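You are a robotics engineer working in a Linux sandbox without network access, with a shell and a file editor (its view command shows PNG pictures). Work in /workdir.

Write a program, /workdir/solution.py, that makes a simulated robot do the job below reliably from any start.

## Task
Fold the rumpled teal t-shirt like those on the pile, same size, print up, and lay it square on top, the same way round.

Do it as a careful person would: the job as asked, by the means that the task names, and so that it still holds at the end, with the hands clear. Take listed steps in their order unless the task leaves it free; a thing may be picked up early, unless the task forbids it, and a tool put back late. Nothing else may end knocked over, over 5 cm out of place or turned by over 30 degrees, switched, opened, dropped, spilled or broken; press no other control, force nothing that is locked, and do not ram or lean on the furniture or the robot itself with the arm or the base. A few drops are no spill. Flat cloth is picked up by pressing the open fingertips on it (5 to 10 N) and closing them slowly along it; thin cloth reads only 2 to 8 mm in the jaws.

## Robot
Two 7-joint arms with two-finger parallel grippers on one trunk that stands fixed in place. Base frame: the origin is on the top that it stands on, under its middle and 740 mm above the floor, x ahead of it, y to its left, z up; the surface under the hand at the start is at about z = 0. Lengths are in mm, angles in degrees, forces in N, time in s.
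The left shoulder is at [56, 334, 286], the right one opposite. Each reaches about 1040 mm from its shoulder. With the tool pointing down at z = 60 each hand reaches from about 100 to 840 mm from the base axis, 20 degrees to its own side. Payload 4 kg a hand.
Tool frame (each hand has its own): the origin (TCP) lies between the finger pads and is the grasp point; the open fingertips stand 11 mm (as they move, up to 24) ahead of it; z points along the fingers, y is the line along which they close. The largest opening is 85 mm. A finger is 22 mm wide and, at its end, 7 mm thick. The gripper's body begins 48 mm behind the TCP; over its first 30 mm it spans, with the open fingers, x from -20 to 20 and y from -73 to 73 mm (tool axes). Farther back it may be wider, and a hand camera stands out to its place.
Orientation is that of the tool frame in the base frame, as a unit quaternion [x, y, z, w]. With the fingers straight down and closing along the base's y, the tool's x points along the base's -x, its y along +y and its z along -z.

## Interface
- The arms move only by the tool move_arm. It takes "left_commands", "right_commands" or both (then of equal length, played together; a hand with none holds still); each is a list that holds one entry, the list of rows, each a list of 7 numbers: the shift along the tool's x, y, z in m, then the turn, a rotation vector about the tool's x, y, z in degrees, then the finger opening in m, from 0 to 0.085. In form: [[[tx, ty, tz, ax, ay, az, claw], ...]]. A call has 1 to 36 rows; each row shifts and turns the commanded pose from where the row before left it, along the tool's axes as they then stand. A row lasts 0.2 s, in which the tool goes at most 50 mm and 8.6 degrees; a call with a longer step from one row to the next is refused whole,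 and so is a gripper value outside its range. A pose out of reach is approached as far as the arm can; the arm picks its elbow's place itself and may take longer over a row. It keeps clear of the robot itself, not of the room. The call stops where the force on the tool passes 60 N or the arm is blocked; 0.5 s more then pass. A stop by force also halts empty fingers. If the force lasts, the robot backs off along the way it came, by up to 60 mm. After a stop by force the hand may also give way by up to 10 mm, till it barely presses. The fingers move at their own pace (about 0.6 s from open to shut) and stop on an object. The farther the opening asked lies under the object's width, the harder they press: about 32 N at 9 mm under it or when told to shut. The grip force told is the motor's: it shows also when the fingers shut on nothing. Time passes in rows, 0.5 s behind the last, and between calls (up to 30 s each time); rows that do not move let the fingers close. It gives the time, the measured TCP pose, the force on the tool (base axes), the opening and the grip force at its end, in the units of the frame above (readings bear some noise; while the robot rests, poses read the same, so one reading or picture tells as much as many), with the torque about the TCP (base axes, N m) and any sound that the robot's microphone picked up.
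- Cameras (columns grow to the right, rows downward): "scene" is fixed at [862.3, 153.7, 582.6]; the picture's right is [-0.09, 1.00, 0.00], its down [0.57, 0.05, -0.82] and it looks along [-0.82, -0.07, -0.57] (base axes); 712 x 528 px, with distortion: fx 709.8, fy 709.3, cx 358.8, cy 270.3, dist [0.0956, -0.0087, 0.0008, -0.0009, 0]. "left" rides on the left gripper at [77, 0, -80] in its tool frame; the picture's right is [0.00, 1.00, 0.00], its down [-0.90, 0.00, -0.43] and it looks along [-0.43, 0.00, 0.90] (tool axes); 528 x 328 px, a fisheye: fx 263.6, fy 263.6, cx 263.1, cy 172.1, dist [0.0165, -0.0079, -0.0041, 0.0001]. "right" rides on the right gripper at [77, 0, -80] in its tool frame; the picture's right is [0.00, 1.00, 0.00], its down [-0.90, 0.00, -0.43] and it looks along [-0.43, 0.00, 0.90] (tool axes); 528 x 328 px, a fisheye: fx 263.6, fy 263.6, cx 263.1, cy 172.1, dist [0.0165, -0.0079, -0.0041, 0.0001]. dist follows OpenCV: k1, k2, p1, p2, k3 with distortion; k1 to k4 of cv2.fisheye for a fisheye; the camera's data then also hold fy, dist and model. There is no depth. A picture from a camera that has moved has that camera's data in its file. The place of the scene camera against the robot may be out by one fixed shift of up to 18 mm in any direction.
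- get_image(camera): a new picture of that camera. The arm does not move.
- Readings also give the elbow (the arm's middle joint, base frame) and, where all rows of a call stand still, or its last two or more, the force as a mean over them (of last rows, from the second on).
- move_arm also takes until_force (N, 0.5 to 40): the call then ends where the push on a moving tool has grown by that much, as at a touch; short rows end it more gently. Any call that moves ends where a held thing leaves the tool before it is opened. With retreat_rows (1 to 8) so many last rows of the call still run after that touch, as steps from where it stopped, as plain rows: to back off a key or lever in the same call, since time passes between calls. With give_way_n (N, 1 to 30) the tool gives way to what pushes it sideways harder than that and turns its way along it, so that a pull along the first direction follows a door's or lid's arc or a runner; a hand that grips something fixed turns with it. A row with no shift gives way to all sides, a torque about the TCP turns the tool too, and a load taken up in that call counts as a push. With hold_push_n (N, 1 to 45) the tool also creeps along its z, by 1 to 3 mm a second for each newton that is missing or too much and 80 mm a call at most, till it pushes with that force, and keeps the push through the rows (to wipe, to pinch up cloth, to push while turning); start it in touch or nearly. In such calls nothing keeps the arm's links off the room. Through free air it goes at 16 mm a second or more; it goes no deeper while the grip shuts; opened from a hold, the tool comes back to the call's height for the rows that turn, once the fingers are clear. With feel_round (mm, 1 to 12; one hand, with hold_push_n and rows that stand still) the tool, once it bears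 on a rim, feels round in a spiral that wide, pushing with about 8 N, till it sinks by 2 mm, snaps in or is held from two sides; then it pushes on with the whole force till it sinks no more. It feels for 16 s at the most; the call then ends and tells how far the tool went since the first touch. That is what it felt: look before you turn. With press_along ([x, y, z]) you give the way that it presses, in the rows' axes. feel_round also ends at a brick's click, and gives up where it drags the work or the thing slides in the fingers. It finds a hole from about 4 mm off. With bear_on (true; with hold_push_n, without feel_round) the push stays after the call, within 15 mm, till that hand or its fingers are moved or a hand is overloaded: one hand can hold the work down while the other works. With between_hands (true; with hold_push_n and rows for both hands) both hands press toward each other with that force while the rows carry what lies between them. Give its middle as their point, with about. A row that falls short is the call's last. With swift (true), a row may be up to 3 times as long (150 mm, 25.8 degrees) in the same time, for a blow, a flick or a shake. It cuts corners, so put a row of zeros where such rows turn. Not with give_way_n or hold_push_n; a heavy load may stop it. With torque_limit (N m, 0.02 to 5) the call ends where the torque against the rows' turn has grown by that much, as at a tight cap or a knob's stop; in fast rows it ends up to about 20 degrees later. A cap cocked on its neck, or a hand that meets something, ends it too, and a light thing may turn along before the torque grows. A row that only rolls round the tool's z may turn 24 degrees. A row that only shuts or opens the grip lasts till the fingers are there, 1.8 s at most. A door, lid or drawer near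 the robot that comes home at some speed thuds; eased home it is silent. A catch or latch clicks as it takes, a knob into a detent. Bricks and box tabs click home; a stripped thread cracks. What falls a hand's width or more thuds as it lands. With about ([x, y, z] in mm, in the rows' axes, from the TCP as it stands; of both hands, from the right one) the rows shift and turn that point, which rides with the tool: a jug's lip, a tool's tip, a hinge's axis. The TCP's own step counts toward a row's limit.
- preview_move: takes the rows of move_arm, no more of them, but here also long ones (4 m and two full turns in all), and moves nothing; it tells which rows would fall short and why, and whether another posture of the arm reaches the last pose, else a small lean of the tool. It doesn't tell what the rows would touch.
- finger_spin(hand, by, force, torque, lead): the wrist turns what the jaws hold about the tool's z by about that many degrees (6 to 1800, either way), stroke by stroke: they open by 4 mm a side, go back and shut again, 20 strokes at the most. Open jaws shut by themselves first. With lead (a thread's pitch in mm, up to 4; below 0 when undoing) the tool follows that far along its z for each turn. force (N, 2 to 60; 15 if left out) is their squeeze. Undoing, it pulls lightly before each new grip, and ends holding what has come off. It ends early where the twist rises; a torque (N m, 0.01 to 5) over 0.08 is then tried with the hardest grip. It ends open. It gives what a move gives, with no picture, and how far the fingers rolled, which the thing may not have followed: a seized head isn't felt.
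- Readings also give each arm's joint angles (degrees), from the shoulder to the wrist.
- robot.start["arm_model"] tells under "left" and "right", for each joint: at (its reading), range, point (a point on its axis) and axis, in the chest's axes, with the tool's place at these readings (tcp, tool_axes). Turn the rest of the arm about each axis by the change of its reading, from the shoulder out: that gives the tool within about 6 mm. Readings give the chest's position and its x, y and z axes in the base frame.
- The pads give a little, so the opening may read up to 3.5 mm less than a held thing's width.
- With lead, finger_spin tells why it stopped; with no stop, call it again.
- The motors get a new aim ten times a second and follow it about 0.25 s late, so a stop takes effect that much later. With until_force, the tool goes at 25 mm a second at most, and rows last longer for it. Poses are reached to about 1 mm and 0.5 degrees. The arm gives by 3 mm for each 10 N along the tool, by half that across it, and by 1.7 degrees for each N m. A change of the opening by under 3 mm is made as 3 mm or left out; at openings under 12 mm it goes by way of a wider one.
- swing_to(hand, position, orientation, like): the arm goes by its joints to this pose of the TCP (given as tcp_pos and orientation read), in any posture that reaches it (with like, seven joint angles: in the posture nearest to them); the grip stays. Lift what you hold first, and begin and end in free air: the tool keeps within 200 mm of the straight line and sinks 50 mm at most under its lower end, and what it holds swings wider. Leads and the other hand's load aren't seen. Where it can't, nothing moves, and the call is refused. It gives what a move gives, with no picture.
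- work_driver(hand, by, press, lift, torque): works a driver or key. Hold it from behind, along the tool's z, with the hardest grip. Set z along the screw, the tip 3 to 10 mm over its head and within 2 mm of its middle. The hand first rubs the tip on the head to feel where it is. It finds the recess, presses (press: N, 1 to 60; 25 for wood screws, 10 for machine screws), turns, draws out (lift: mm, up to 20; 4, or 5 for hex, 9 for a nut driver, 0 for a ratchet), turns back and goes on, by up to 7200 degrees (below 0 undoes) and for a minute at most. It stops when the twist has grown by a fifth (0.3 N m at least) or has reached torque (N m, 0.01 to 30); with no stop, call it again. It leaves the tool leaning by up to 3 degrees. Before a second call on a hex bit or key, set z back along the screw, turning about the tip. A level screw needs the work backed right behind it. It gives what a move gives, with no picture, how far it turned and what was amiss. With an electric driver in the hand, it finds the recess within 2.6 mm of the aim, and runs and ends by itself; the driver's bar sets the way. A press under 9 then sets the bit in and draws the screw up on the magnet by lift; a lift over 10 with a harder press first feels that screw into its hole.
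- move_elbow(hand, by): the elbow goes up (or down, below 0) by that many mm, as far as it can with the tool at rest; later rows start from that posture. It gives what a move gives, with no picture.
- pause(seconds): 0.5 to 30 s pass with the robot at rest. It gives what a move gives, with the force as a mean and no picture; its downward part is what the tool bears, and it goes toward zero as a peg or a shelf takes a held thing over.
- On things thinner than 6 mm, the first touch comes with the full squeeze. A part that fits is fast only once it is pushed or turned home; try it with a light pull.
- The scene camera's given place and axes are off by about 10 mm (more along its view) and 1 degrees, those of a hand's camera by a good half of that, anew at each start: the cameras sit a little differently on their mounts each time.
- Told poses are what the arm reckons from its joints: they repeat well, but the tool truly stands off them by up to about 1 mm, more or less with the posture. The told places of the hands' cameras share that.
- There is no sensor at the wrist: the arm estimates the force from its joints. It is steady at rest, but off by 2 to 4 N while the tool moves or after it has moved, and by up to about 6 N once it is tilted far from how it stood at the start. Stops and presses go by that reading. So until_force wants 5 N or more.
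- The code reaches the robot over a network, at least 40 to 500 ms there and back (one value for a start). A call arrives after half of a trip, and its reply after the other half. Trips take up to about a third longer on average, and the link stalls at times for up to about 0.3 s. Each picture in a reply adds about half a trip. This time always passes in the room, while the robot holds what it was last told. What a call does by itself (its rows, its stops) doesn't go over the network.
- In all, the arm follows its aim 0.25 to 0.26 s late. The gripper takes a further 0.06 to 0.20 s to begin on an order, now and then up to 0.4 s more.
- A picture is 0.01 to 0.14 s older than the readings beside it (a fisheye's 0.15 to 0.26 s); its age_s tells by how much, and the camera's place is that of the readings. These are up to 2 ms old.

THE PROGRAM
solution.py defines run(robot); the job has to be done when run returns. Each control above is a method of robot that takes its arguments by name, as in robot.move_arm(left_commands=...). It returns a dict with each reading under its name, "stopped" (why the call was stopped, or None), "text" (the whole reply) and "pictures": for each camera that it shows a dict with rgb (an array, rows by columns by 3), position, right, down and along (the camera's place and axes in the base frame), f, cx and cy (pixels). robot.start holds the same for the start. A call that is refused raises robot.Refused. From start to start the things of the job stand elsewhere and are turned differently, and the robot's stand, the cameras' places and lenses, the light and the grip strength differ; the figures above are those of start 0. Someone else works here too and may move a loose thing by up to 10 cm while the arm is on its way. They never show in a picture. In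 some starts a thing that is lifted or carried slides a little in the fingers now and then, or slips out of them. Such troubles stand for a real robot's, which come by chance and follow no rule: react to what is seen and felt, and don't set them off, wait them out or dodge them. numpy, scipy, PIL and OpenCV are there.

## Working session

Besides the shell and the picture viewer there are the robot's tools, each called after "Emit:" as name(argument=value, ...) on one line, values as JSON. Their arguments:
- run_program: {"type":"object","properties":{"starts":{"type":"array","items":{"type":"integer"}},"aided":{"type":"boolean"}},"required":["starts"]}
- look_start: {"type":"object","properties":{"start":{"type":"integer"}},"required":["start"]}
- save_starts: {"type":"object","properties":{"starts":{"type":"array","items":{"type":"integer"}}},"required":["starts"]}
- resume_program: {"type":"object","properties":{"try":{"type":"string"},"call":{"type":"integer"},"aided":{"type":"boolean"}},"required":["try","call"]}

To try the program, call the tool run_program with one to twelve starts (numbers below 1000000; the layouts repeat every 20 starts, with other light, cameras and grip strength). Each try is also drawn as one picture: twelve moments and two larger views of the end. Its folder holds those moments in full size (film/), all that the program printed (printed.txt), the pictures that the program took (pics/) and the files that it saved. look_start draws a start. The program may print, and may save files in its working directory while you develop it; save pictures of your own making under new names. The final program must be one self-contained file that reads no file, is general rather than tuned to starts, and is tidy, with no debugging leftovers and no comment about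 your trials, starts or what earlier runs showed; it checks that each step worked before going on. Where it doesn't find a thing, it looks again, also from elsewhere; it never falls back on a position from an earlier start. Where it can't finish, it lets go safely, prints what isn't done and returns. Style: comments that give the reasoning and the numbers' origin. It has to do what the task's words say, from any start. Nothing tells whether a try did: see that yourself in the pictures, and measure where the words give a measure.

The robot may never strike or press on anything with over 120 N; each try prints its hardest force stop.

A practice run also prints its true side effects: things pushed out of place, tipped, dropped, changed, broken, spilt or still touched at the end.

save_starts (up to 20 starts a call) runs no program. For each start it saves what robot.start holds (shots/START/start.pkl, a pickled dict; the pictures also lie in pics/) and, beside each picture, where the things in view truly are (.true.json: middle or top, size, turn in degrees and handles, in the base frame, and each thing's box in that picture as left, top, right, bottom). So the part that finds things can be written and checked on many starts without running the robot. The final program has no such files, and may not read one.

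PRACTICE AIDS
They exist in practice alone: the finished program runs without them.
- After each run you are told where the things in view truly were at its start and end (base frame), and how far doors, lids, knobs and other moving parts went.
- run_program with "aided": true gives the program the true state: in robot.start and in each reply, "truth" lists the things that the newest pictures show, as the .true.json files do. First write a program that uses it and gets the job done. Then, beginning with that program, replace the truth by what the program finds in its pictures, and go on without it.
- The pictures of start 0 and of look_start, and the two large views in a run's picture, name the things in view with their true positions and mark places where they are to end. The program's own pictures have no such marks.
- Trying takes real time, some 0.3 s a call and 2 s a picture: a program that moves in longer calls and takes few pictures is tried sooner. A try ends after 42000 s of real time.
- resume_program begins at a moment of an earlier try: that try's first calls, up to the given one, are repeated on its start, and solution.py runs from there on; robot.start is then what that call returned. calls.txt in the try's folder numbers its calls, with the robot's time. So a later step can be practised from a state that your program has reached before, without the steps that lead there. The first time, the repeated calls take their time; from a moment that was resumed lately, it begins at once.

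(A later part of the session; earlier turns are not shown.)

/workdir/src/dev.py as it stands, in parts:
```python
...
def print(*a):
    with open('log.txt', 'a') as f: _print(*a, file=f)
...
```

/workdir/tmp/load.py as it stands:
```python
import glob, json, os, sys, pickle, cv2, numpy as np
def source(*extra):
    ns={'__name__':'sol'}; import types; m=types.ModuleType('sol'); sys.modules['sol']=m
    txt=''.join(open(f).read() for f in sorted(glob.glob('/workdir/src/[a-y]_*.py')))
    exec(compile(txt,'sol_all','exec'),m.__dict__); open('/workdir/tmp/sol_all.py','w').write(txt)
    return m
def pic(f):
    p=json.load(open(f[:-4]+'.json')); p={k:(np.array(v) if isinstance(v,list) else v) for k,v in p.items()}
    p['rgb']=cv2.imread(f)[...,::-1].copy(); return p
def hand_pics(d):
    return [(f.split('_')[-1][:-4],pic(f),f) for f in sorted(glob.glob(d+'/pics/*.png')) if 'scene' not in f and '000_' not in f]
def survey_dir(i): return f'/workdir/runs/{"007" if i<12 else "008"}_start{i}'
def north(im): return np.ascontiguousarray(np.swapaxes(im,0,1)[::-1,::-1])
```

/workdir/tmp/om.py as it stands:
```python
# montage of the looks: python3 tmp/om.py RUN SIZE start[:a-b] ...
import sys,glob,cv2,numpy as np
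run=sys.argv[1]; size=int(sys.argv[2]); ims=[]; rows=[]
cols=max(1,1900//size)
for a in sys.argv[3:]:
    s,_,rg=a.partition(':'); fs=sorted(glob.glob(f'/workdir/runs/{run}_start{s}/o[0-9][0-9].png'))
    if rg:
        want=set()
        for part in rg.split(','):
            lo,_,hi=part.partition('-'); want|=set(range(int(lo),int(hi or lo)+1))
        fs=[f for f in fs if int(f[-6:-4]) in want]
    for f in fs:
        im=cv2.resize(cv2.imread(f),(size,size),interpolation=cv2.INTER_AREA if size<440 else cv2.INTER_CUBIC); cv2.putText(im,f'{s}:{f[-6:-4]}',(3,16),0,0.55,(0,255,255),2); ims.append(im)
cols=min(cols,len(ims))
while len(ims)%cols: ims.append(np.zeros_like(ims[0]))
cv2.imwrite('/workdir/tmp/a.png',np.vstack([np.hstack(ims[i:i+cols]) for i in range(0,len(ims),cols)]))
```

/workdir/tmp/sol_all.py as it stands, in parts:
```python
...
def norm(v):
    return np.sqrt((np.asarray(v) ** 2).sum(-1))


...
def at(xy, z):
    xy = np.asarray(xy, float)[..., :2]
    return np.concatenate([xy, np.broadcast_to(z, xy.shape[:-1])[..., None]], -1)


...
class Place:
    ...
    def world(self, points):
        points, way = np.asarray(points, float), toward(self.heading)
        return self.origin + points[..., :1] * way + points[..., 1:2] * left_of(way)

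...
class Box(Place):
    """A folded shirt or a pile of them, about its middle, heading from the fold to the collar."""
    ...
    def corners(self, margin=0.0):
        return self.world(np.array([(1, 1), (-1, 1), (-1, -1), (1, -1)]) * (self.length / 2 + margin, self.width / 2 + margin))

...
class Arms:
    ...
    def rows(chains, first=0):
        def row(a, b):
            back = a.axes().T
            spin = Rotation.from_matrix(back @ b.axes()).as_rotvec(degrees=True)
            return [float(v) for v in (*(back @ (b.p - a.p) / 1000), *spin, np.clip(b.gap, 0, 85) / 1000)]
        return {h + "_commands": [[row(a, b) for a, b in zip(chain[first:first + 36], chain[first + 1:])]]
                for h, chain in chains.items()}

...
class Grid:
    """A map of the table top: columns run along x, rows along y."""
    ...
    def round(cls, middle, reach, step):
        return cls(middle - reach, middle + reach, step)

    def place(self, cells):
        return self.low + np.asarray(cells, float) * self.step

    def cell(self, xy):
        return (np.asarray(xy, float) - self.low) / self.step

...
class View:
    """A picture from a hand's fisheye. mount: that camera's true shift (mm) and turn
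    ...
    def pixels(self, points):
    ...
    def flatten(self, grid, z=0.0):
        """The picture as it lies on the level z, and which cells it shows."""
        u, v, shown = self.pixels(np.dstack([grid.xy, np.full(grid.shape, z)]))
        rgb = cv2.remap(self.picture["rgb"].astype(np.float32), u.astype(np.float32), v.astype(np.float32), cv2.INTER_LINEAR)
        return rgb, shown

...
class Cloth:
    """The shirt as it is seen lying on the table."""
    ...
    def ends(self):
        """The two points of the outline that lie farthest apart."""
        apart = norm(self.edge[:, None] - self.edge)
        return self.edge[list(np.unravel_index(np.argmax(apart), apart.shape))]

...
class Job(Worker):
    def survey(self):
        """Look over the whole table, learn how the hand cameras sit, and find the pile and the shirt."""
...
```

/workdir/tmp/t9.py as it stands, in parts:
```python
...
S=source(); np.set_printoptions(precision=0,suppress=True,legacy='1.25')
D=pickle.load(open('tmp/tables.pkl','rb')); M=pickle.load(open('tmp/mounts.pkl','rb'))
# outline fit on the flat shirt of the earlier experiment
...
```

View /workdir/tmp/a.png

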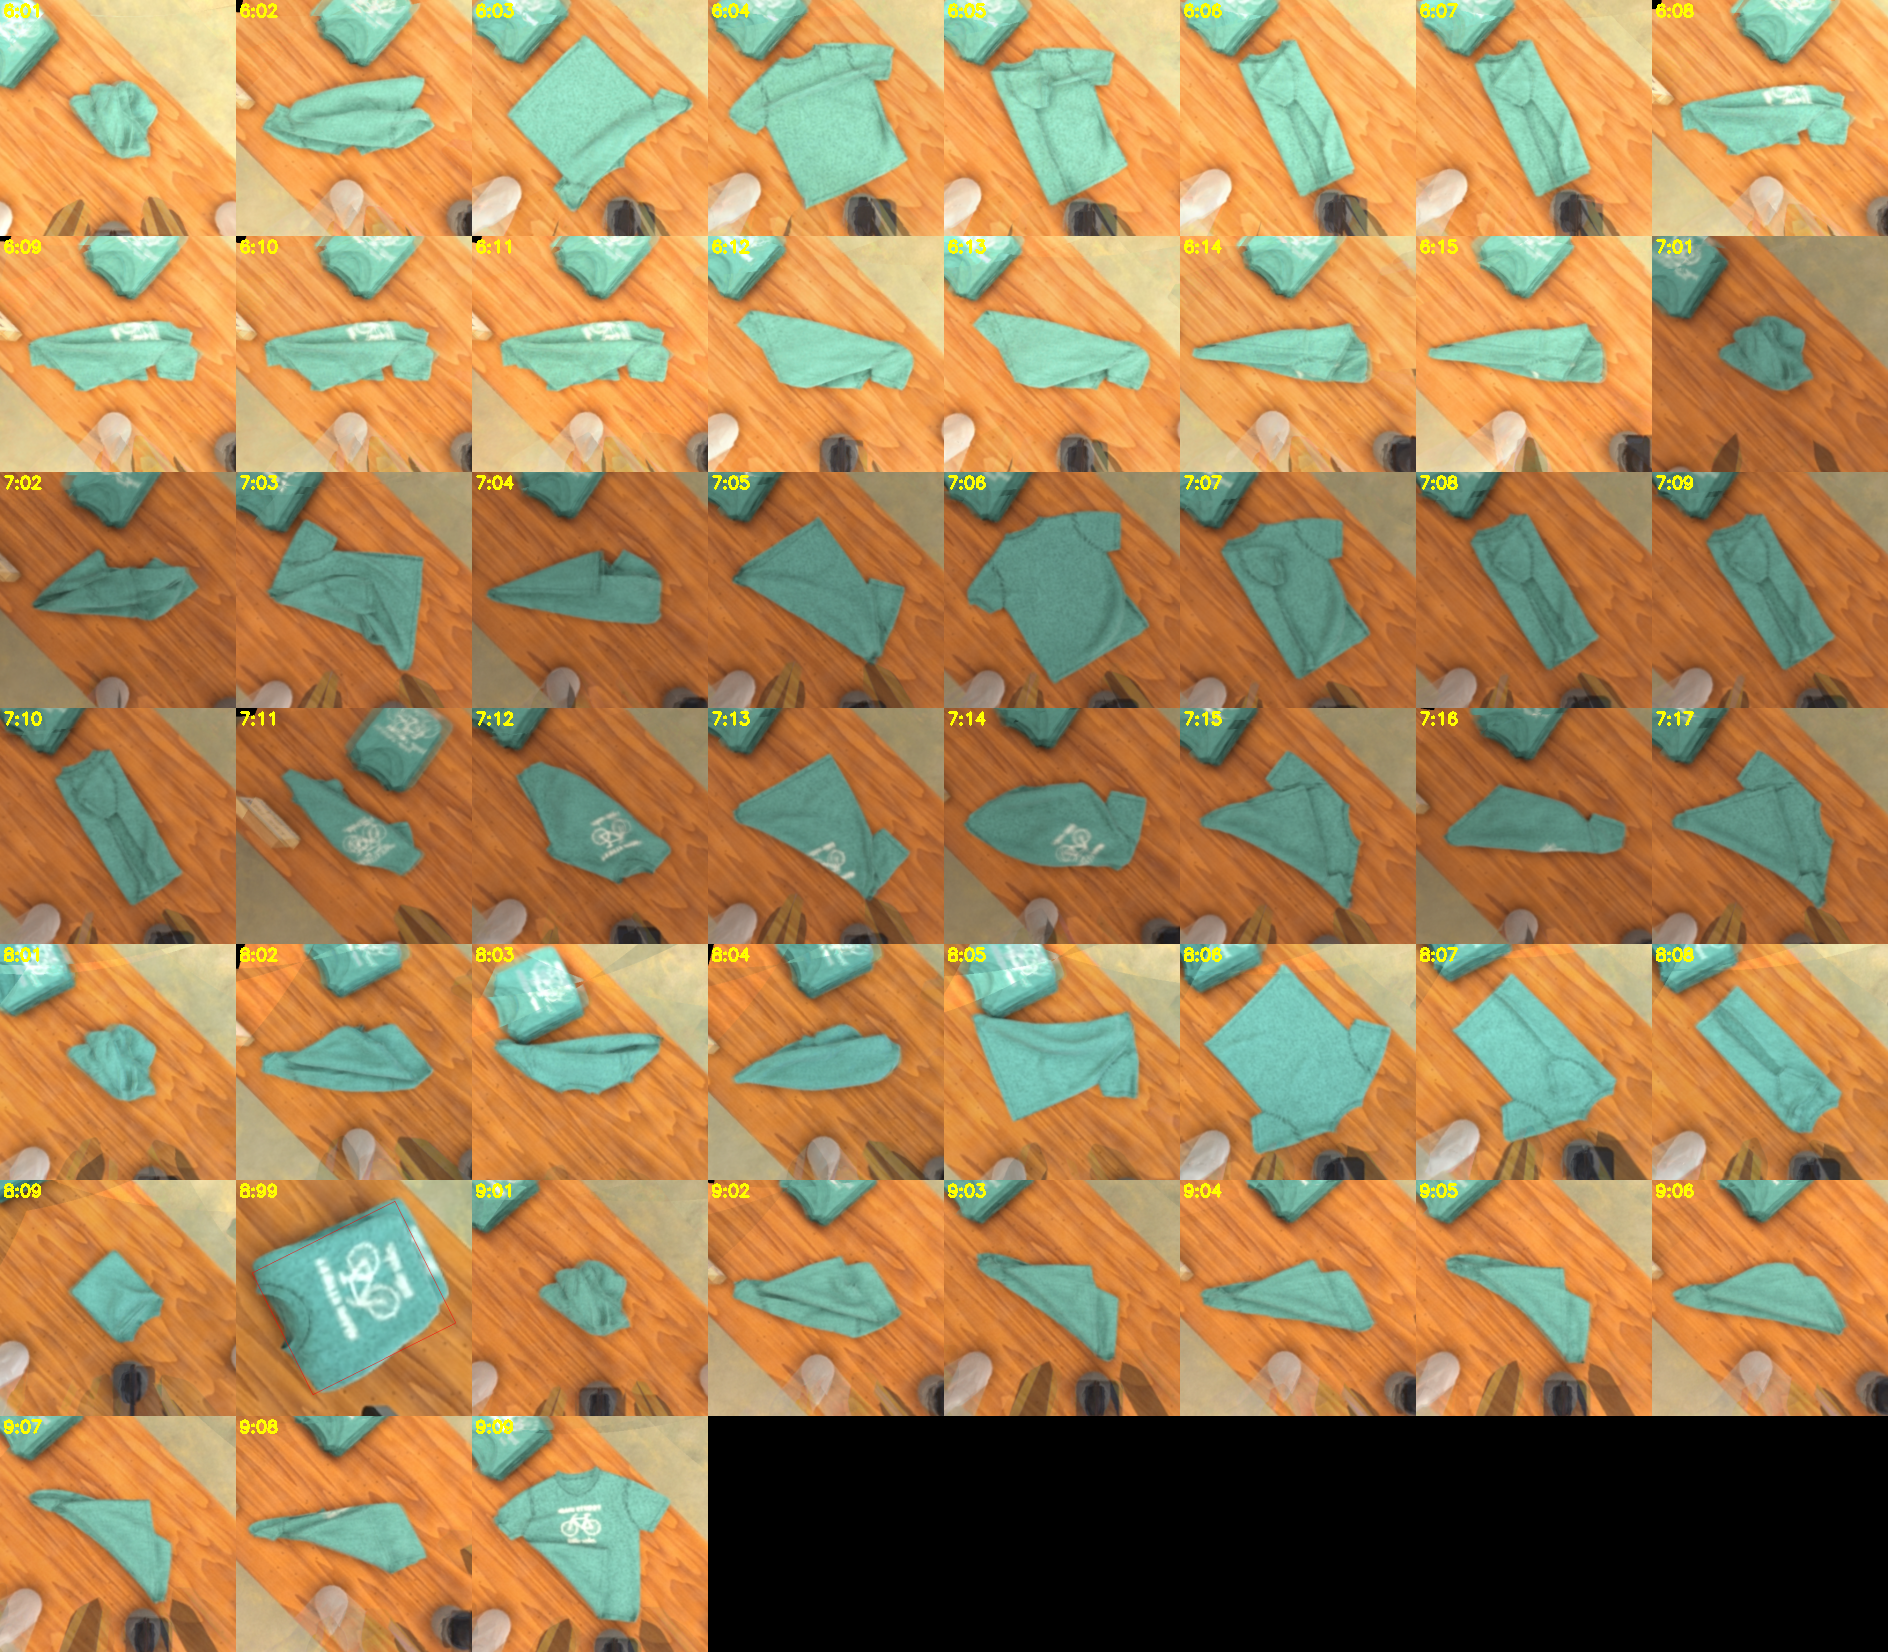

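```bash
cd /workdir && ls runs/014_start8/film | tail -4; grep -n "stop\|REFUSED\|out of reach\|fall\|short" runs/014_start{1,5,6,7,10}/log.txt | cut -c1-420 | head -24; python3 - <<'EOF'
import cv2,numpy as np
ims=[]
for s in (3,8,10):
    im=cv2.imread(f'runs/014_start{s}/film.png'); print(im.shape); h=im.shape[0]
    ims.append(im[int(h*0.55):])
im=np.vstack(ims); cv2.imwrite('tmp/a.png',im)
EOF
```

```text
08_284s.png
09_360s.png
10_429s.png
11_530s.png
runs/014_start1/log.txt:55:  #48 preview_move left hand would fall short: row 10, 11, 12, 13, 14 (row 10: the arm would meet the robot's body; short by 109.0 mm and 8.0 degrees; another posture of the arm reaches the last pose)
runs/014_start1/log.txt:103:  #89 preview_move left hand would fall short: row 11, 12, 13, 14 (row 11: the arm would meet the robot's body; short by 105.0 mm and 18.0 degrees; another posture of the arm reaches the last pose)
runs/014_start1/log.txt:141:  #120 preview_move left hand would fall short: row 11, 12, 13, 14 (row 11: the arm would meet the robot's body; short by 113.0 mm and 18.0 degrees; another posture of the arm reaches the last pose)
runs/014_start1/log.txt:189:  #161 preview_move left hand would fall short: row 10, 11, 12, 13, 14 (row 10: the arm would meet the robot's body; short by 44.0 mm and 3.0 degrees; another posture of the arm reaches the last pose)
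runs/014_start5/log.txt:46:   REFUSED swing_to it found no way there; nothing moved
runs/014_start6/log.txt:81:  #71 move_arm t=237.2 real=680 | l [39,161,34] F[0,0,0] w23.6/0 q[62,35,-31,145,32,18,-123] | r [266,368,35] F[0,0,0] w23.6/0 q[69,85,-14,2,4,94,116] left hand out of reach, approached as far as the arm can: row 3 (row 3: joint 4 at its end (1 is at the shoulder); short by 9.0 mm and 0.0 degrees) right hand out of reach, approached as far as the arm can: row 3 (row 3: joint 4 at its end (1
runs/014_start6/log.txt:173:  #148 move_arm t=492.1 real=1146 | l [287,562,69] F[0,1,1] w32.0/0 q[-42,27,1,126,4,28,58] | r [244,112,66] F[-1,0,-3] w32.0/0 q[67,40,0,98,0,42,-71] stops so far: 1, the hardest at 60 N stopped in row 2 (left hand): the force on the tool passed its limit at 60 N (the readings are from after the stop); the commanded pose is now the measured one
runs/014_start6/log.txt:174:  #149 move_arm t=494.0 real=1147 | l [288,561,155] F[1,0,-1] w40.0/0 q[-43,16,1,120,3,45,59] | r [244,113,158] F[0,1,-2] w40.0/0 q[67,31,-1,93,0,55,-71] stops so far: 1, the hardest at 60 N
runs/014_start6/log.txt:176:  #150 swing_to t=498.0 real=1150 | l [280,304,494] F[1,2,-2] w40.0/0 q[-32,-21,2,95,-28,101,78] stops so far: 1, the hardest at 60 N
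runs/014_start6/log.txt:177:  #151 swing_to t=504.1 real=1154 | r [254,-107,494] F[1,0,-3] w40.0/0 q[36,-20,0,94,-12,81,25] stops so far: 1, the hardest at 60 N
runs/014_start6/log.txt:178:  #152 move_arm t=505.9 real=1155 | l [281,305,493] F[0,0,-1] w85.2/0 q[-32,-20,2,95,-28,101,78] | r [254,-107,493] F[0,1,-3] w85.2/0 q[36,-20,0,94,-12,81,26] stops so far: 1, the hardest at 60 N
runs/014_start6/log.txt:181:  #155 swing_to t=514.7 real=1162 | l [242,197,464] F[1,1,0] w85.2/0 q[45,-19,-1,94,8,95,-39] stops so far: 1, the hardest at 60 N
runs/014_start6/log.txt:182:  #156 swing_to t=519.9 real=1165 | r [223,-64,460] F[-1,1,-2] w85.2/0 q[69,-9,-3,89,15,89,-54] stops so far: 1, the hardest at 60 N
runs/014_start6/log.txt:183:  #157 move_arm t=521.2 real=1166 | l [242,197,465] F[1,0,-1] w85.2/0 q[45,-19,-2,94,8,95,-39] | r [224,-62,460] F[-1,1,-2] w85.2/0 q[69,-8,-3,89,15,88,-54] stops so far: 1, the hardest at 60 N
runs/014_start6/log.txt:186:  #160 swing_to t=529.3 real=1173 | l [218,506,503] F[1,-1,0] w85.2/0 q[-63,-14,2,84,-14,103,63] stops so far: 1, the hardest at 60 N
runs/014_start6/log.txt:187:  #161 swing_to t=533.8 real=1176 | r [263,121,492] F[0,1,-3] w85.2/0 q[65,4,3,77,-6,69,10] stops so far: 1, the hardest at 60 N
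runs/014_start6/log.txt:188:  #162 move_arm t=535.2 real=1177 | l [219,506,502] F[1,-1,0] w85.2/0 q[-63,-14,3,84,-14,103,63] | r [264,120,492] F[0,0,-2] w85.2/0 q[65,4,3,77,-6,69,10] stops so far: 1, the hardest at 60 N
runs/014_start6/log.txt:191:  #165 swing_to t=541.8 real=1183 | l [220,426,474] F[0,2,0] w85.2/0 q[-28,-19,1,90,1,104,-14] stops so far: 1, the hardest at 60 N
runs/014_start6/log.txt:192:  #166 swing_to t=546.0 real=1186 | r [232,185,457] F[0,0,-2] w85.2/0 q[81,23,0,53,16,91,-52] stops so far: 1, the hardest at 60 N
runs/014_start6/log.txt:193:  #167 move_arm t=547.4 real=1187 | l [220,426,474] F[0,1,0] w85.2/0 q[-28,-19,0,90,2,104,-14] | r [232,185,458] F[-1,1,-2] w85.2/0 q[81,23,0,53,17,92,-51] stops so far: 1, the hardest at 60 N
runs/014_start6/log.txt:199:  #170 swing_to t=558.1 real=1197 | r [118,-665,350] F[0,1,0] w85.2/0 q[-73,4,8,95,0,82,1] stops so far: 1, the hardest at 60 N
runs/014_start6/log.txt:200:  #171 swing_to t=563.1 real=1200 | l [284,547,155] F[1,1,1] w85.2/0 q[-43,14,0,123,3,44,61] stops so far: 1, the hardest at 60 N
runs/014_start6/log.txt:202:  #173 move_arm t=565.3 real=1201 | l [290,561,70] F[0,1,4] w32.0/0 q[-42,27,1,126,4,28,60] stops so far: 1, the hardest at 60 N
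runs/014_start6/log.txt:203:  #174 move_arm t=566.8 real=1202 | l [292,562,67] F[2,2,0] w32.0/0 q[-40,26,2,131,6,20,58] stops so far: 2, the hardest at 94 N stopped in row 2 (left hand): the force on the tool passed its limit at 94 N (the readings are from after the stop); the commanded pose is now the measured one
(1000, 1280, 3)
(1000, 1280, 3)
(1000, 1280, 3)
```

View /workdir/tmp/a.png

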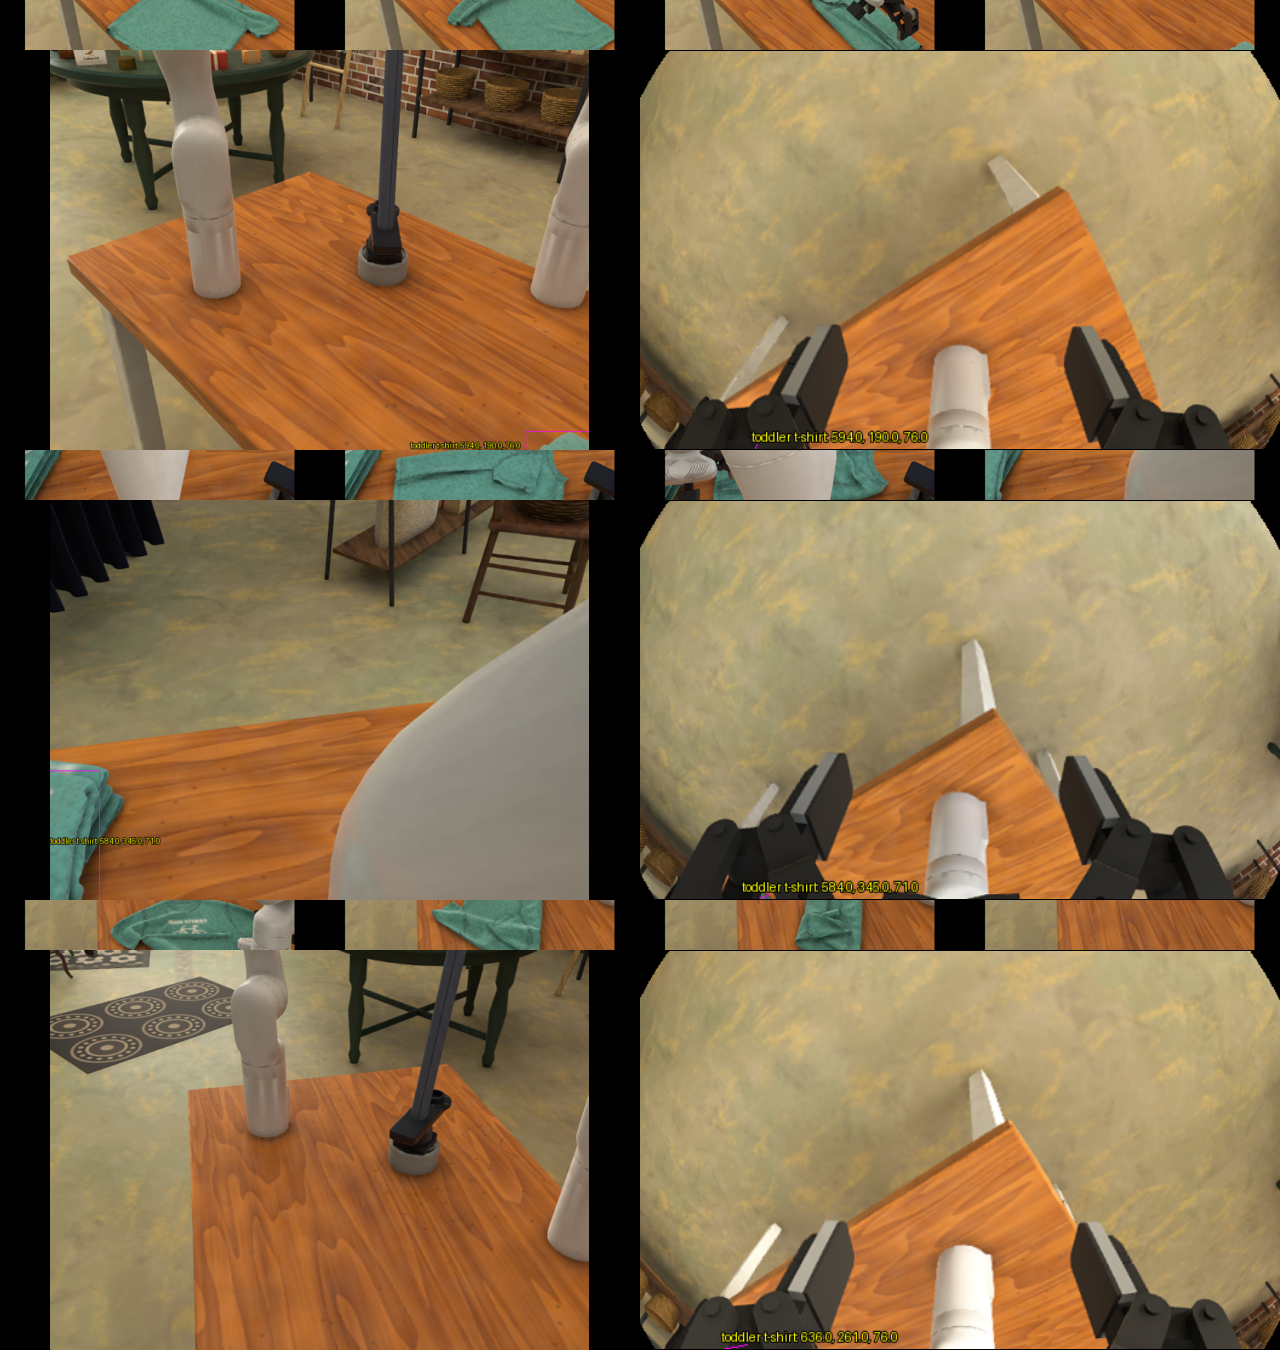

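```bash
cd /workdir && cat > tmp/fin.py <<'EOF'
# crops of the last N hand pictures round the pile: python3 tmp/fin.py RUN N start...
import sys; sys.path.insert(0,'/workdir/tmp')
from load import *
S=source(); run=sys.argv[1]; N=int(sys.argv[2]); rows=[]; Z=int(os.environ.get('Z',400))
for s in sys.argv[3:]:
    d=f'/workdir/runs/{run}_start{s}'; sv=pickle.load(open(d+'/survey.pkl','rb')); pile=S.Box(**sv['pile'])
    fs=[f for f in sorted(glob.glob(d+'/pics/*.png')) if 'scene' not in f][-N:]; row=[]
    for f in fs:
        h=f.split('_')[-1][:-4]; v=S.View(h,pic(f),sv['mounts'][h])
        u,w,_=v.pixels(np.vstack([S.at(pile.corners(30),z) for z in (0.,90.)]))
        c=np.array([u.max()+u.min(),w.max()+w.min()])/2; r=max(np.ptp(u),np.ptp(w))/2
        M=np.array([[1,0,r-c[0]],[0,1,r-c[1]]])*Z/2/r
        im=cv2.warpAffine(cv2.imread(f),M,(Z,Z),flags=cv2.INTER_CUBIC); cv2.putText(im,s,(3,18),0,0.6,(0,255,255),2); row.append(im)
    rows+=row
cols=min(len(rows),1900//Z)
while len(rows)%cols: rows.append(rows[0]*0)
cv2.imwrite('/workdir/tmp/a.png',np.vstack([np.hstack(rows[i:i+cols]) for i in range(0,len(rows),cols)]))
EOF
python3 tmp/fin.py 014 4 3 8 10; grep -h "image" runs/014_start{3,8,10}/log.txt | awk '{print $4}' | uniq | grep -B2 '"top_z":\(8\|9\|10\)[0-9]' 
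```

```text
{"own_corners":[[450,165,14],[453,145,13],[168,37,13],[229,-92,27]],"neck":[120,-70,2],"lies_open":0.46,"top_z":32.0}
{"own_corners":[[125,-57,6],[155,-69,8],[168,38,10],[232,-89,26]],"neck":[120,-70,2],"lies_open":0.24,"top_z":43.0}
{"own_corners":[[463,177,54],[585,255,67],[532,196,82],[578,264,63]],"neck":[517,279,52],"lies_open":0.31,"top_z":96.0}
--
{"own_corners":[[441,261,15],[458,242,14],[165,67,10],[248,-32,17]],"neck":[148,-38,2],"lies_open":0.49,"top_z":31.0}
{"own_corners":[[144,-21,5],[165,-44,4],[167,71,7],[252,-25,12]],"neck":[151,-34,2],"lies_open":0.25,"top_z":43.0}
{"own_corners":[[484,360,11],[616,455,52],[522,374,75],[537,415,43]],"neck":[561,435,33],"lies_open":0.29,"top_z":93.0}
--
{"own_corners":[[95,-12,12],[91,36,19],[414,74,15],[359,157,17]],"neck":[473,145,2],"lies_open":0.5,"top_z":38.0}
{"own_corners":[[444,116,8],[431,146,9],[412,74,11],[357,158,11]],"neck":[473,144,2],"lies_open":0.27,"top_z":48.0}
{"own_corners":[[550,203,73],[591,340,71],[563,246,70],[618,304,71]],"neck":[516,286,52],"lies_open":0.31,"top_z":107.0}
```

View /workdir/tmp/a.png

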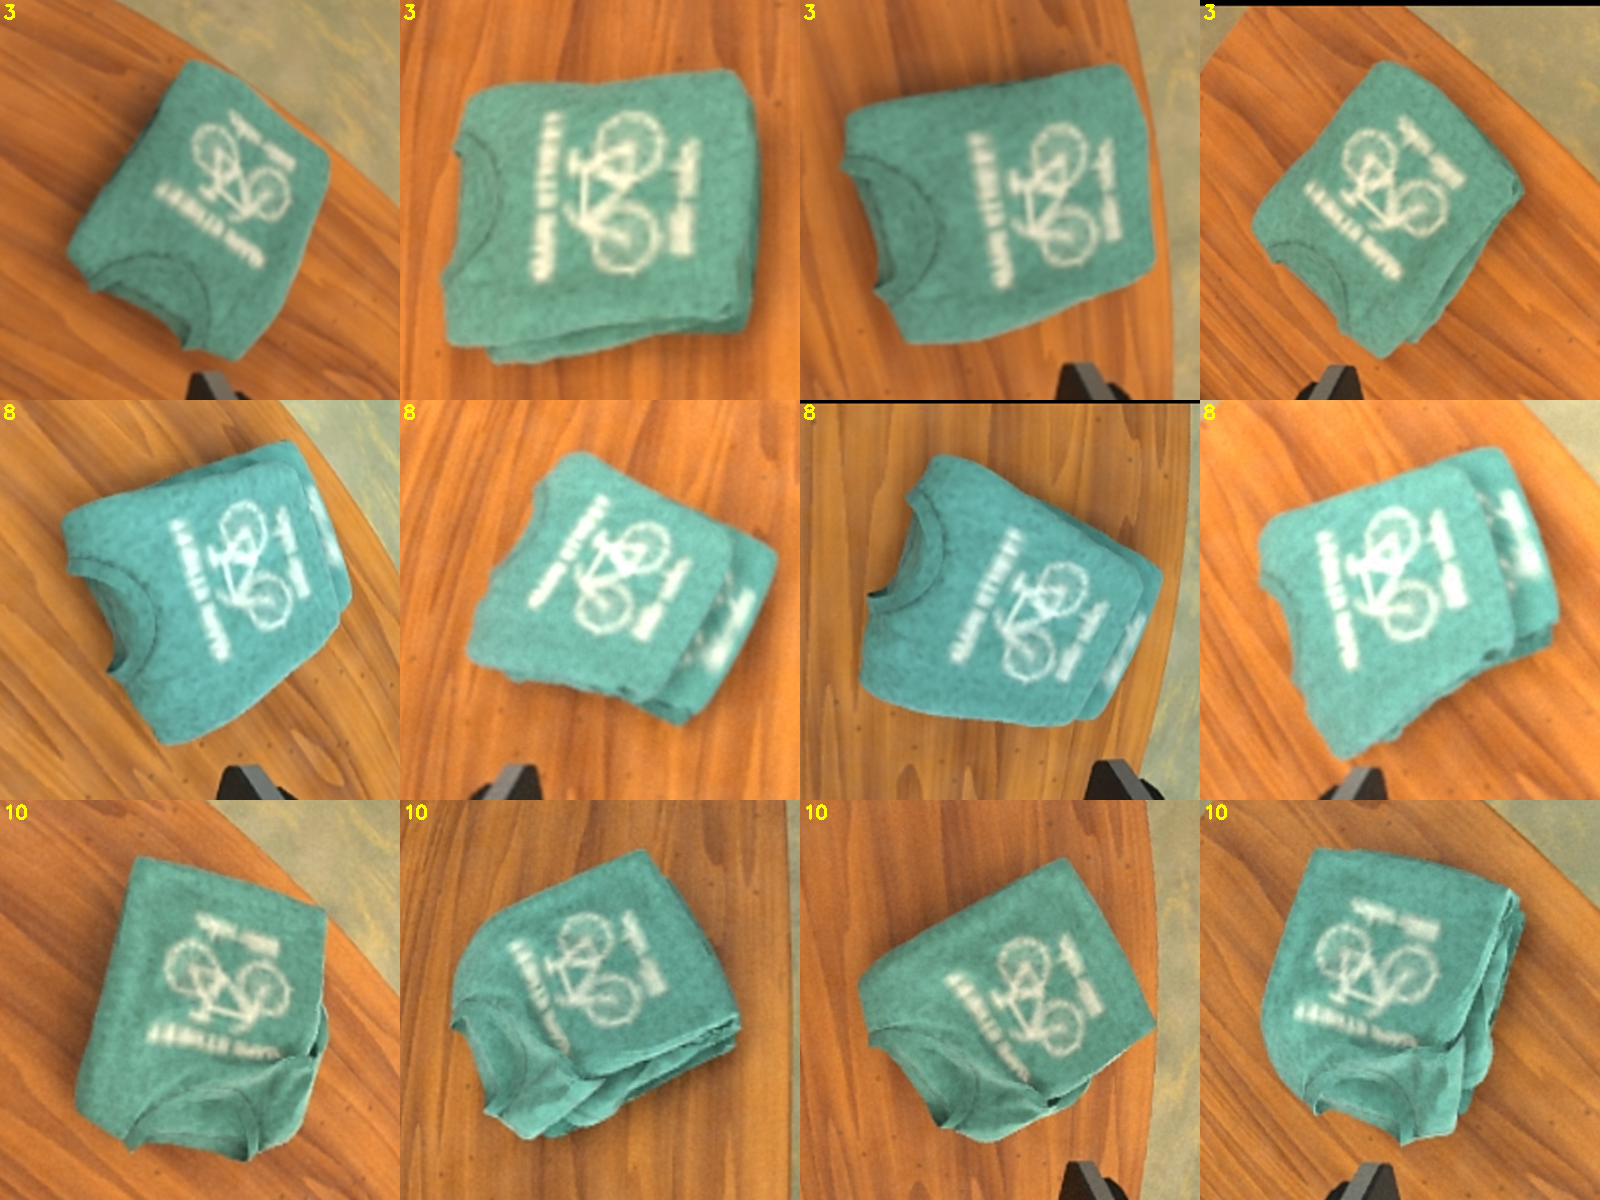

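```bash
cd /workdir && python3 tmp/om.py 014 470 10:6-9 8:6-9; grep -h SURVEY runs/014_start{3,8,10}/log.txt | cut -c1-130; grep -A9 "HANDLE fold_over call 168" runs/014_start8/log.txt | cut -c1-200
```

```text
SURVEY Box(origin=array([598.8, 192. ]), heading=134.3414649963379, length=219.11546325683594, width=182.47024536132812, top=58.0)
SURVEY Box(origin=array([589.6, 338.2]), heading=116.56505012512207, length=223.38316345214844, width=190.51295471191406, top=56.0
SURVEY Box(origin=array([632.8, 257.8]), heading=162.34986877441406, length=222.59478759765625, width=186.0154266357422, top=56.0)
HANDLE fold_over call 168 2.5 0.2 {'left': ([326.0, 47.0], [682.0, 293.0, 76.0]), 'right': ([240.0, 136.0], [571.0, 237.0, 76.0])}
  #169 swing_to t=471.1 real=1277 | l [329,46,155] F[-1,-2,3] w85.2/0 q[42,25,-2,105,-3,55,4]
  #170 swing_to t=478.5 real=1282 | r [238,137,156] F[-2,-1,2] w85.2/0 q[72,34,-3,90,10,56,54]
  #171 preview_move every row is in reach
  #172 move_arm t=479.9 real=1283 | l [343,59,70] F[-1,0,2] w41.6/0 q[42,34,-1,110,-1,42,4] | r [253,153,70] F[-2,0,2] w41.6/0 q[71,45,-2,86,10,52,56]
  #173 move_arm t=482.2 real=1317 | l [330,46,31] F[2,2,17] w6.8/11 q[45,39,0,111,-1,35,1] | r [240,142,32] F[1,3,11] w7.2/7 q[72,47,-1,92,11,44,53]
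  #174 move_arm t=488.1 real=1403 | l [597,472,296] F[0,-2,2] w4.0/28 q[-9,46,20,40,-14,106,-4] | r [470,406,296] F[0,0,2] w2.8/28 q[61,58,-14,26,25,63,135]
  #175 move_arm t=492.0 real=1460 | l [683,295,102] F[-2,0,3] w4.0/28 q[4,53,10,62,-16,67,-18] | r [566,237,102] F[-2,1,1] w2.8/28 q[50,70,-13,27,25,75,146]
  #176 move_arm t=494.2 real=1479 | l [681,295,230] F[0,-3,2] w24.0/0 q[6,47,12,50,-12,83,-23] | r [565,234,233] F[-2,2,0] w24.0/0 q[47,60,-17,25,21,81,147]
  #177 swing_to t=497.6 real=1481 | l [535,517,384] F[0,-2,1] w24.0/0 q[-25,17,1,74,-7,76,26]
```

View /workdir/tmp/a.png

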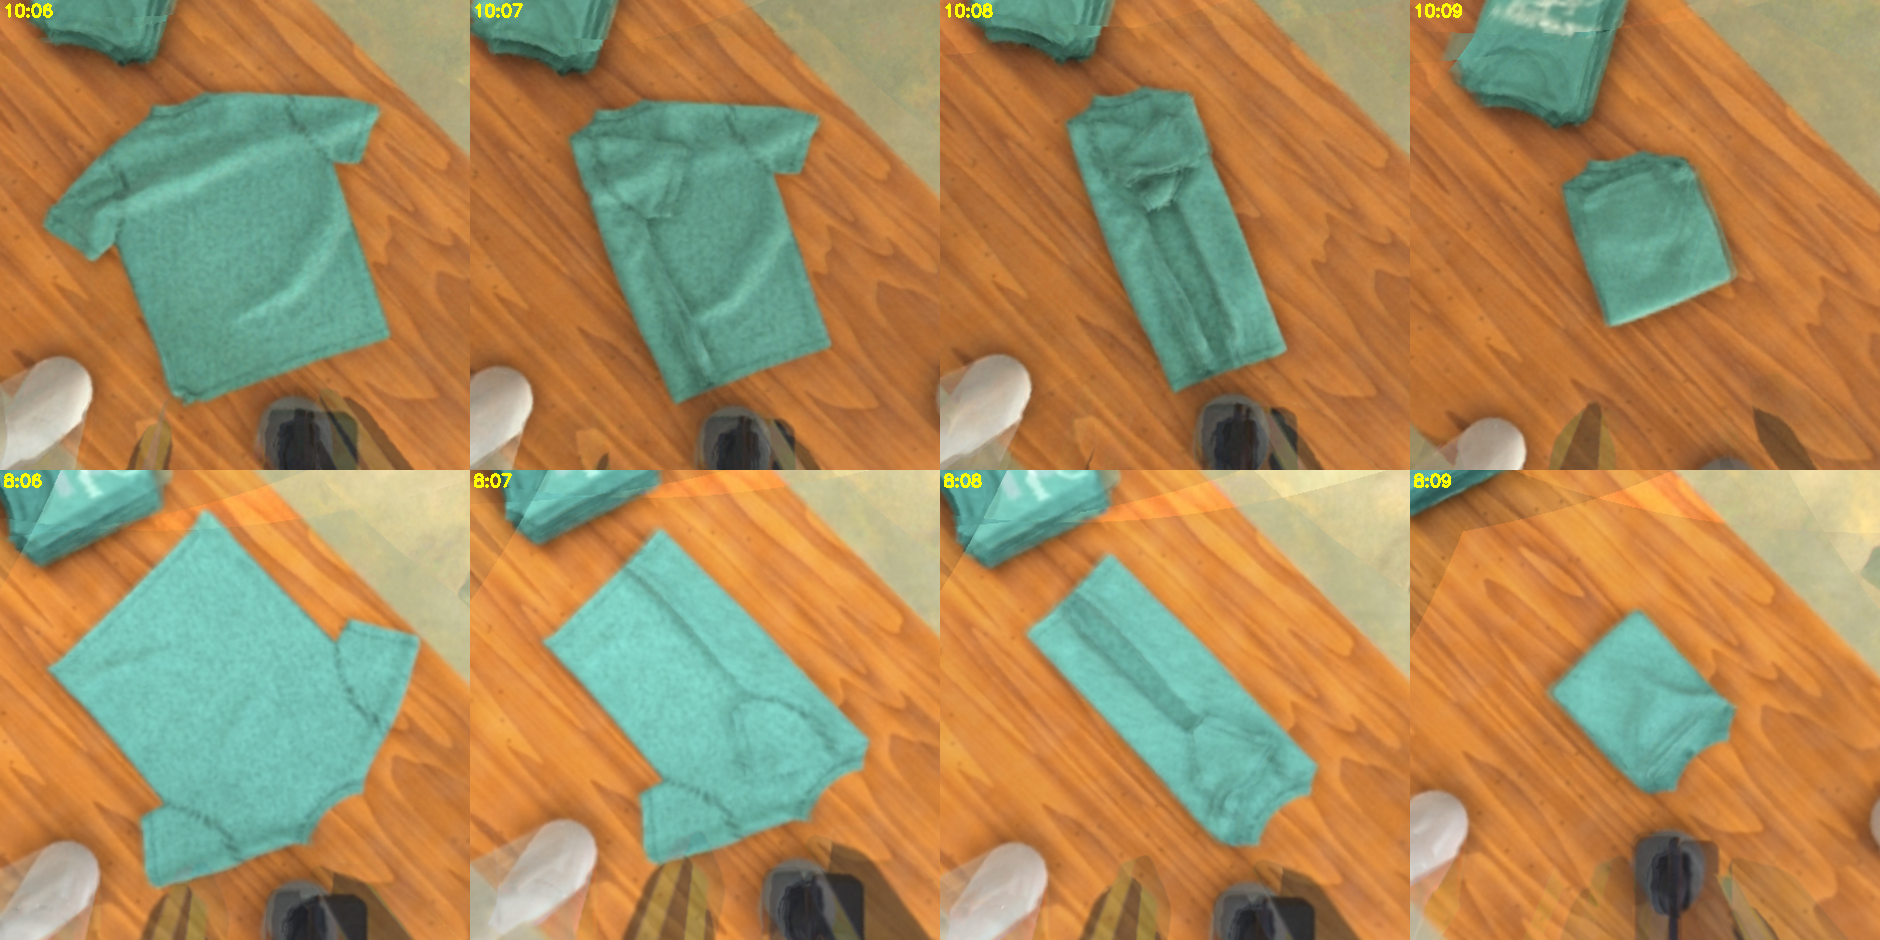

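```bash
cd /workdir && cat > tmp/looks.py <<'EOF'
import sys; sys.path.insert(0,'/workdir/tmp')
from load import *
S=source(); np.set_printoptions(precision=0,suppress=True,legacy='1.25')
class Fake: pass
def look(f):
    d=pickle.load(open(f,'rb')); n=d['shape'][0]*d['shape'][1]
    s=Fake(); s.grid=S.Grid(d['low'],d['low']+2.0*np.array(d['shape'][::-1])-1,2.0)
    s.ink=np.unpackbits(d['ink'])[:n].reshape(d['shape'])>0
    return S.Cloth(s,np.unpackbits(d['mask'])[:n].reshape(d['shape'])>0),d['truth']
def name(f): return f.split('/')[-2].replace('_start',':')+':'+f[-6:-4]
def files(*runs): return [f for r in runs for f in sorted(glob.glob(f'/workdir/runs/{r}_start*/o[0-9][0-9].pkl'))]
def draw(f,c,polys=(),pts=(),size=300):
    im=cv2.resize(cv2.imread(f[:-3]+'png'),(size,size),interpolation=cv2.INTER_AREA)
    px=lambda p: np.round((size/2-(np.asarray(p)[...,:2]-c.middle)[...,::-1]*size/660)).astype(np.int32)
    for p in polys: cv2.polylines(im,[px(p)],True,(255,255,255),1)
    for p,col in pts: cv2.circle(im,tuple(px(p).tolist()),4,col,-1)
    cv2.putText(im,name(f)[2:],(3,14),0,0.5,(0,255,255),1); return im
def sheet(ims,cols):
    ims=list(ims); cols=min(cols,len(ims))
    while len(ims)%cols: ims.append(ims[0]*0)
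    cv2.imwrite('/workdir/tmp/a.png',np.vstack([np.hstack(ims[i:i+cols]) for i in range(0,len(ims),cols)]))
EOF
cat > tmp/t10.py <<'EOF'
from looks import *
ims=[]; last=None
for f in files('014'):
    c,t=look(f)
    if c.area<72000 or c.area>125000 or t['lies_open']>0.9 or (last is not None and abs(c.area-last)<500): continue
    last=c.area
    if S.norm(np.subtract(*c.ends()))<455 : continue
    fit=c.fit(S.OUTLINE)[0]; oc=np.array(t['own_corners'])
    im=draw(f,c,[fit.place.world(S.OUTLINE)],[(oc[0],(0,0,255)),(oc[3],(255,0,255)),(oc[1],(255,0,0)),(oc[2],(255,255,0))],270)
    cv2.putText(im,str(round(fit.score)),(3,262),0,0.5,(255,255,255),1); ims.append(im)
print(len(ims)); sheet(ims,7)
EOF
cd tmp && time python3 t10.py
```

```text
30
real	0m5.142s
user	0m4.954s
sys	0m0.204s
```

View /workdir/tmp/a.png

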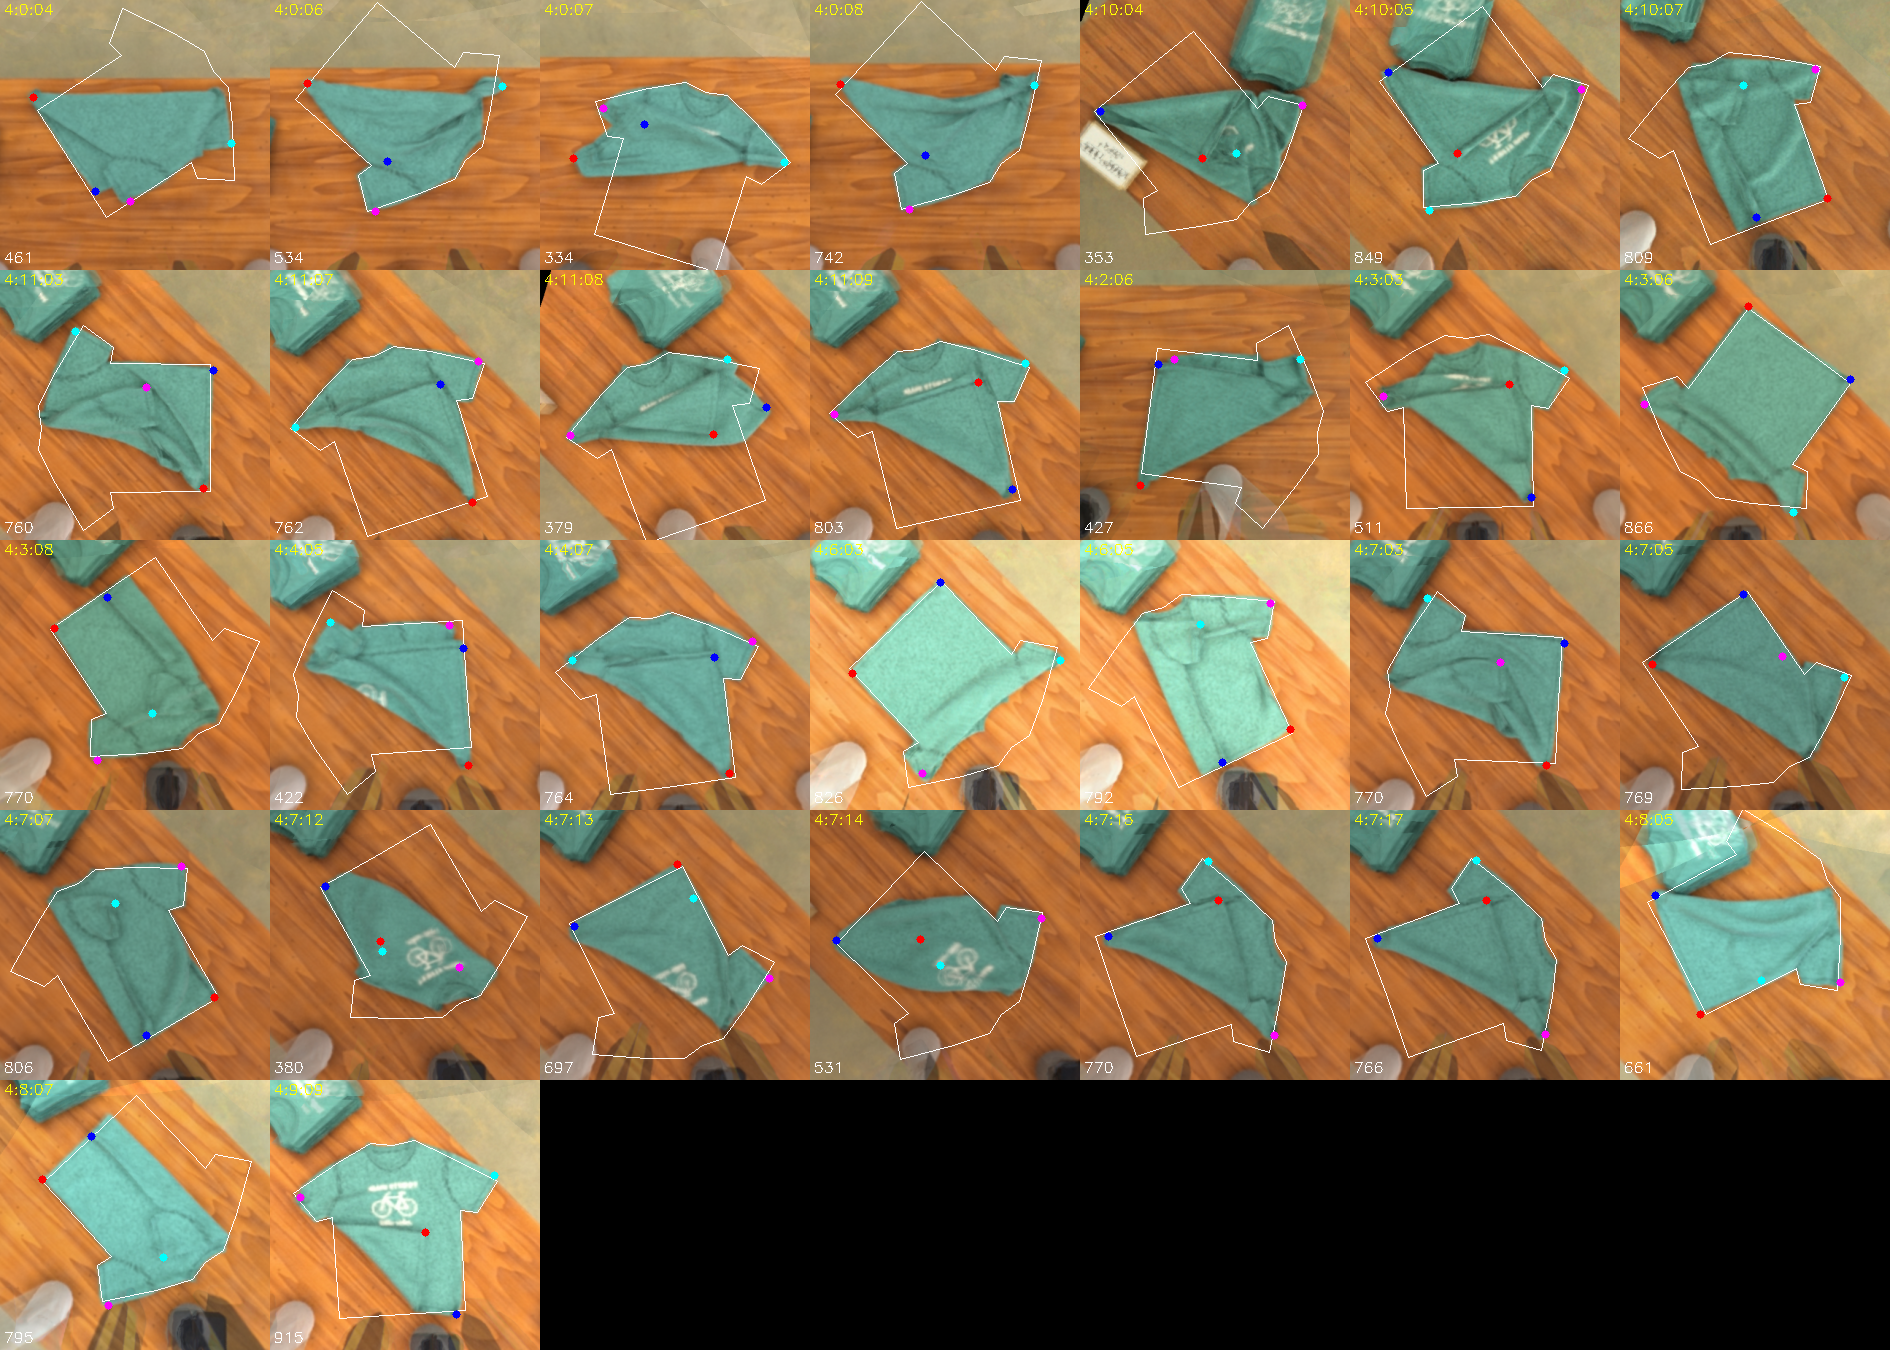

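```bash
cd /workdir && cat > tmp/t11.py <<'EOF'
import sys; sys.path.insert(0,'tmp')
from load import *
S=source(); D=pickle.load(open('tmp/tables.pkl','rb')); M=pickle.load(open('tmp/mounts.pkl','rb')); ims=[]
for i in range(20):
    T,pile=D[i]['table'],D[i]['pile']; g=T.grid
    vs=[S.View(p[0],p[1],M[i]['mounts'][p[0]]) for p in hand_pics(survey_dir(i))]
    st=[]
    for v in vs:
        rgb,sh=v.flatten(g,0); rgb[~sh]=np.nan; st.append(rgb)
    import warnings; warnings.simplefilter('ignore')
    im=np.nan_to_num(np.nanmedian(st,0))[...,::-1].astype(np.uint8).copy()
    bad=(T.from_fixtures<0)&(T.from_edge>0); im[bad]=im[bad]//2+np.array([127,0,0],np.uint8); im[T.from_edge<0]//=3
    cv2.polylines(im,[g.cell(pile.corners()).astype(np.int32)],True,(0,0,255),1)
    im=north(im[80:540,110:450]); im=cv2.resize(im,None,fx=0.82,fy=0.82,interpolation=cv2.INTER_AREA); cv2.putText(im,str(i),(5,25),0,0.8,(0,255,255),2); ims.append(im)
cv2.imwrite('tmp/a.png',np.vstack([np.hstack(ims[r*5:r*5+5]) for r in range(4)]))
EOF
python3 tmp/t11.py
```

```text
(no output)
```

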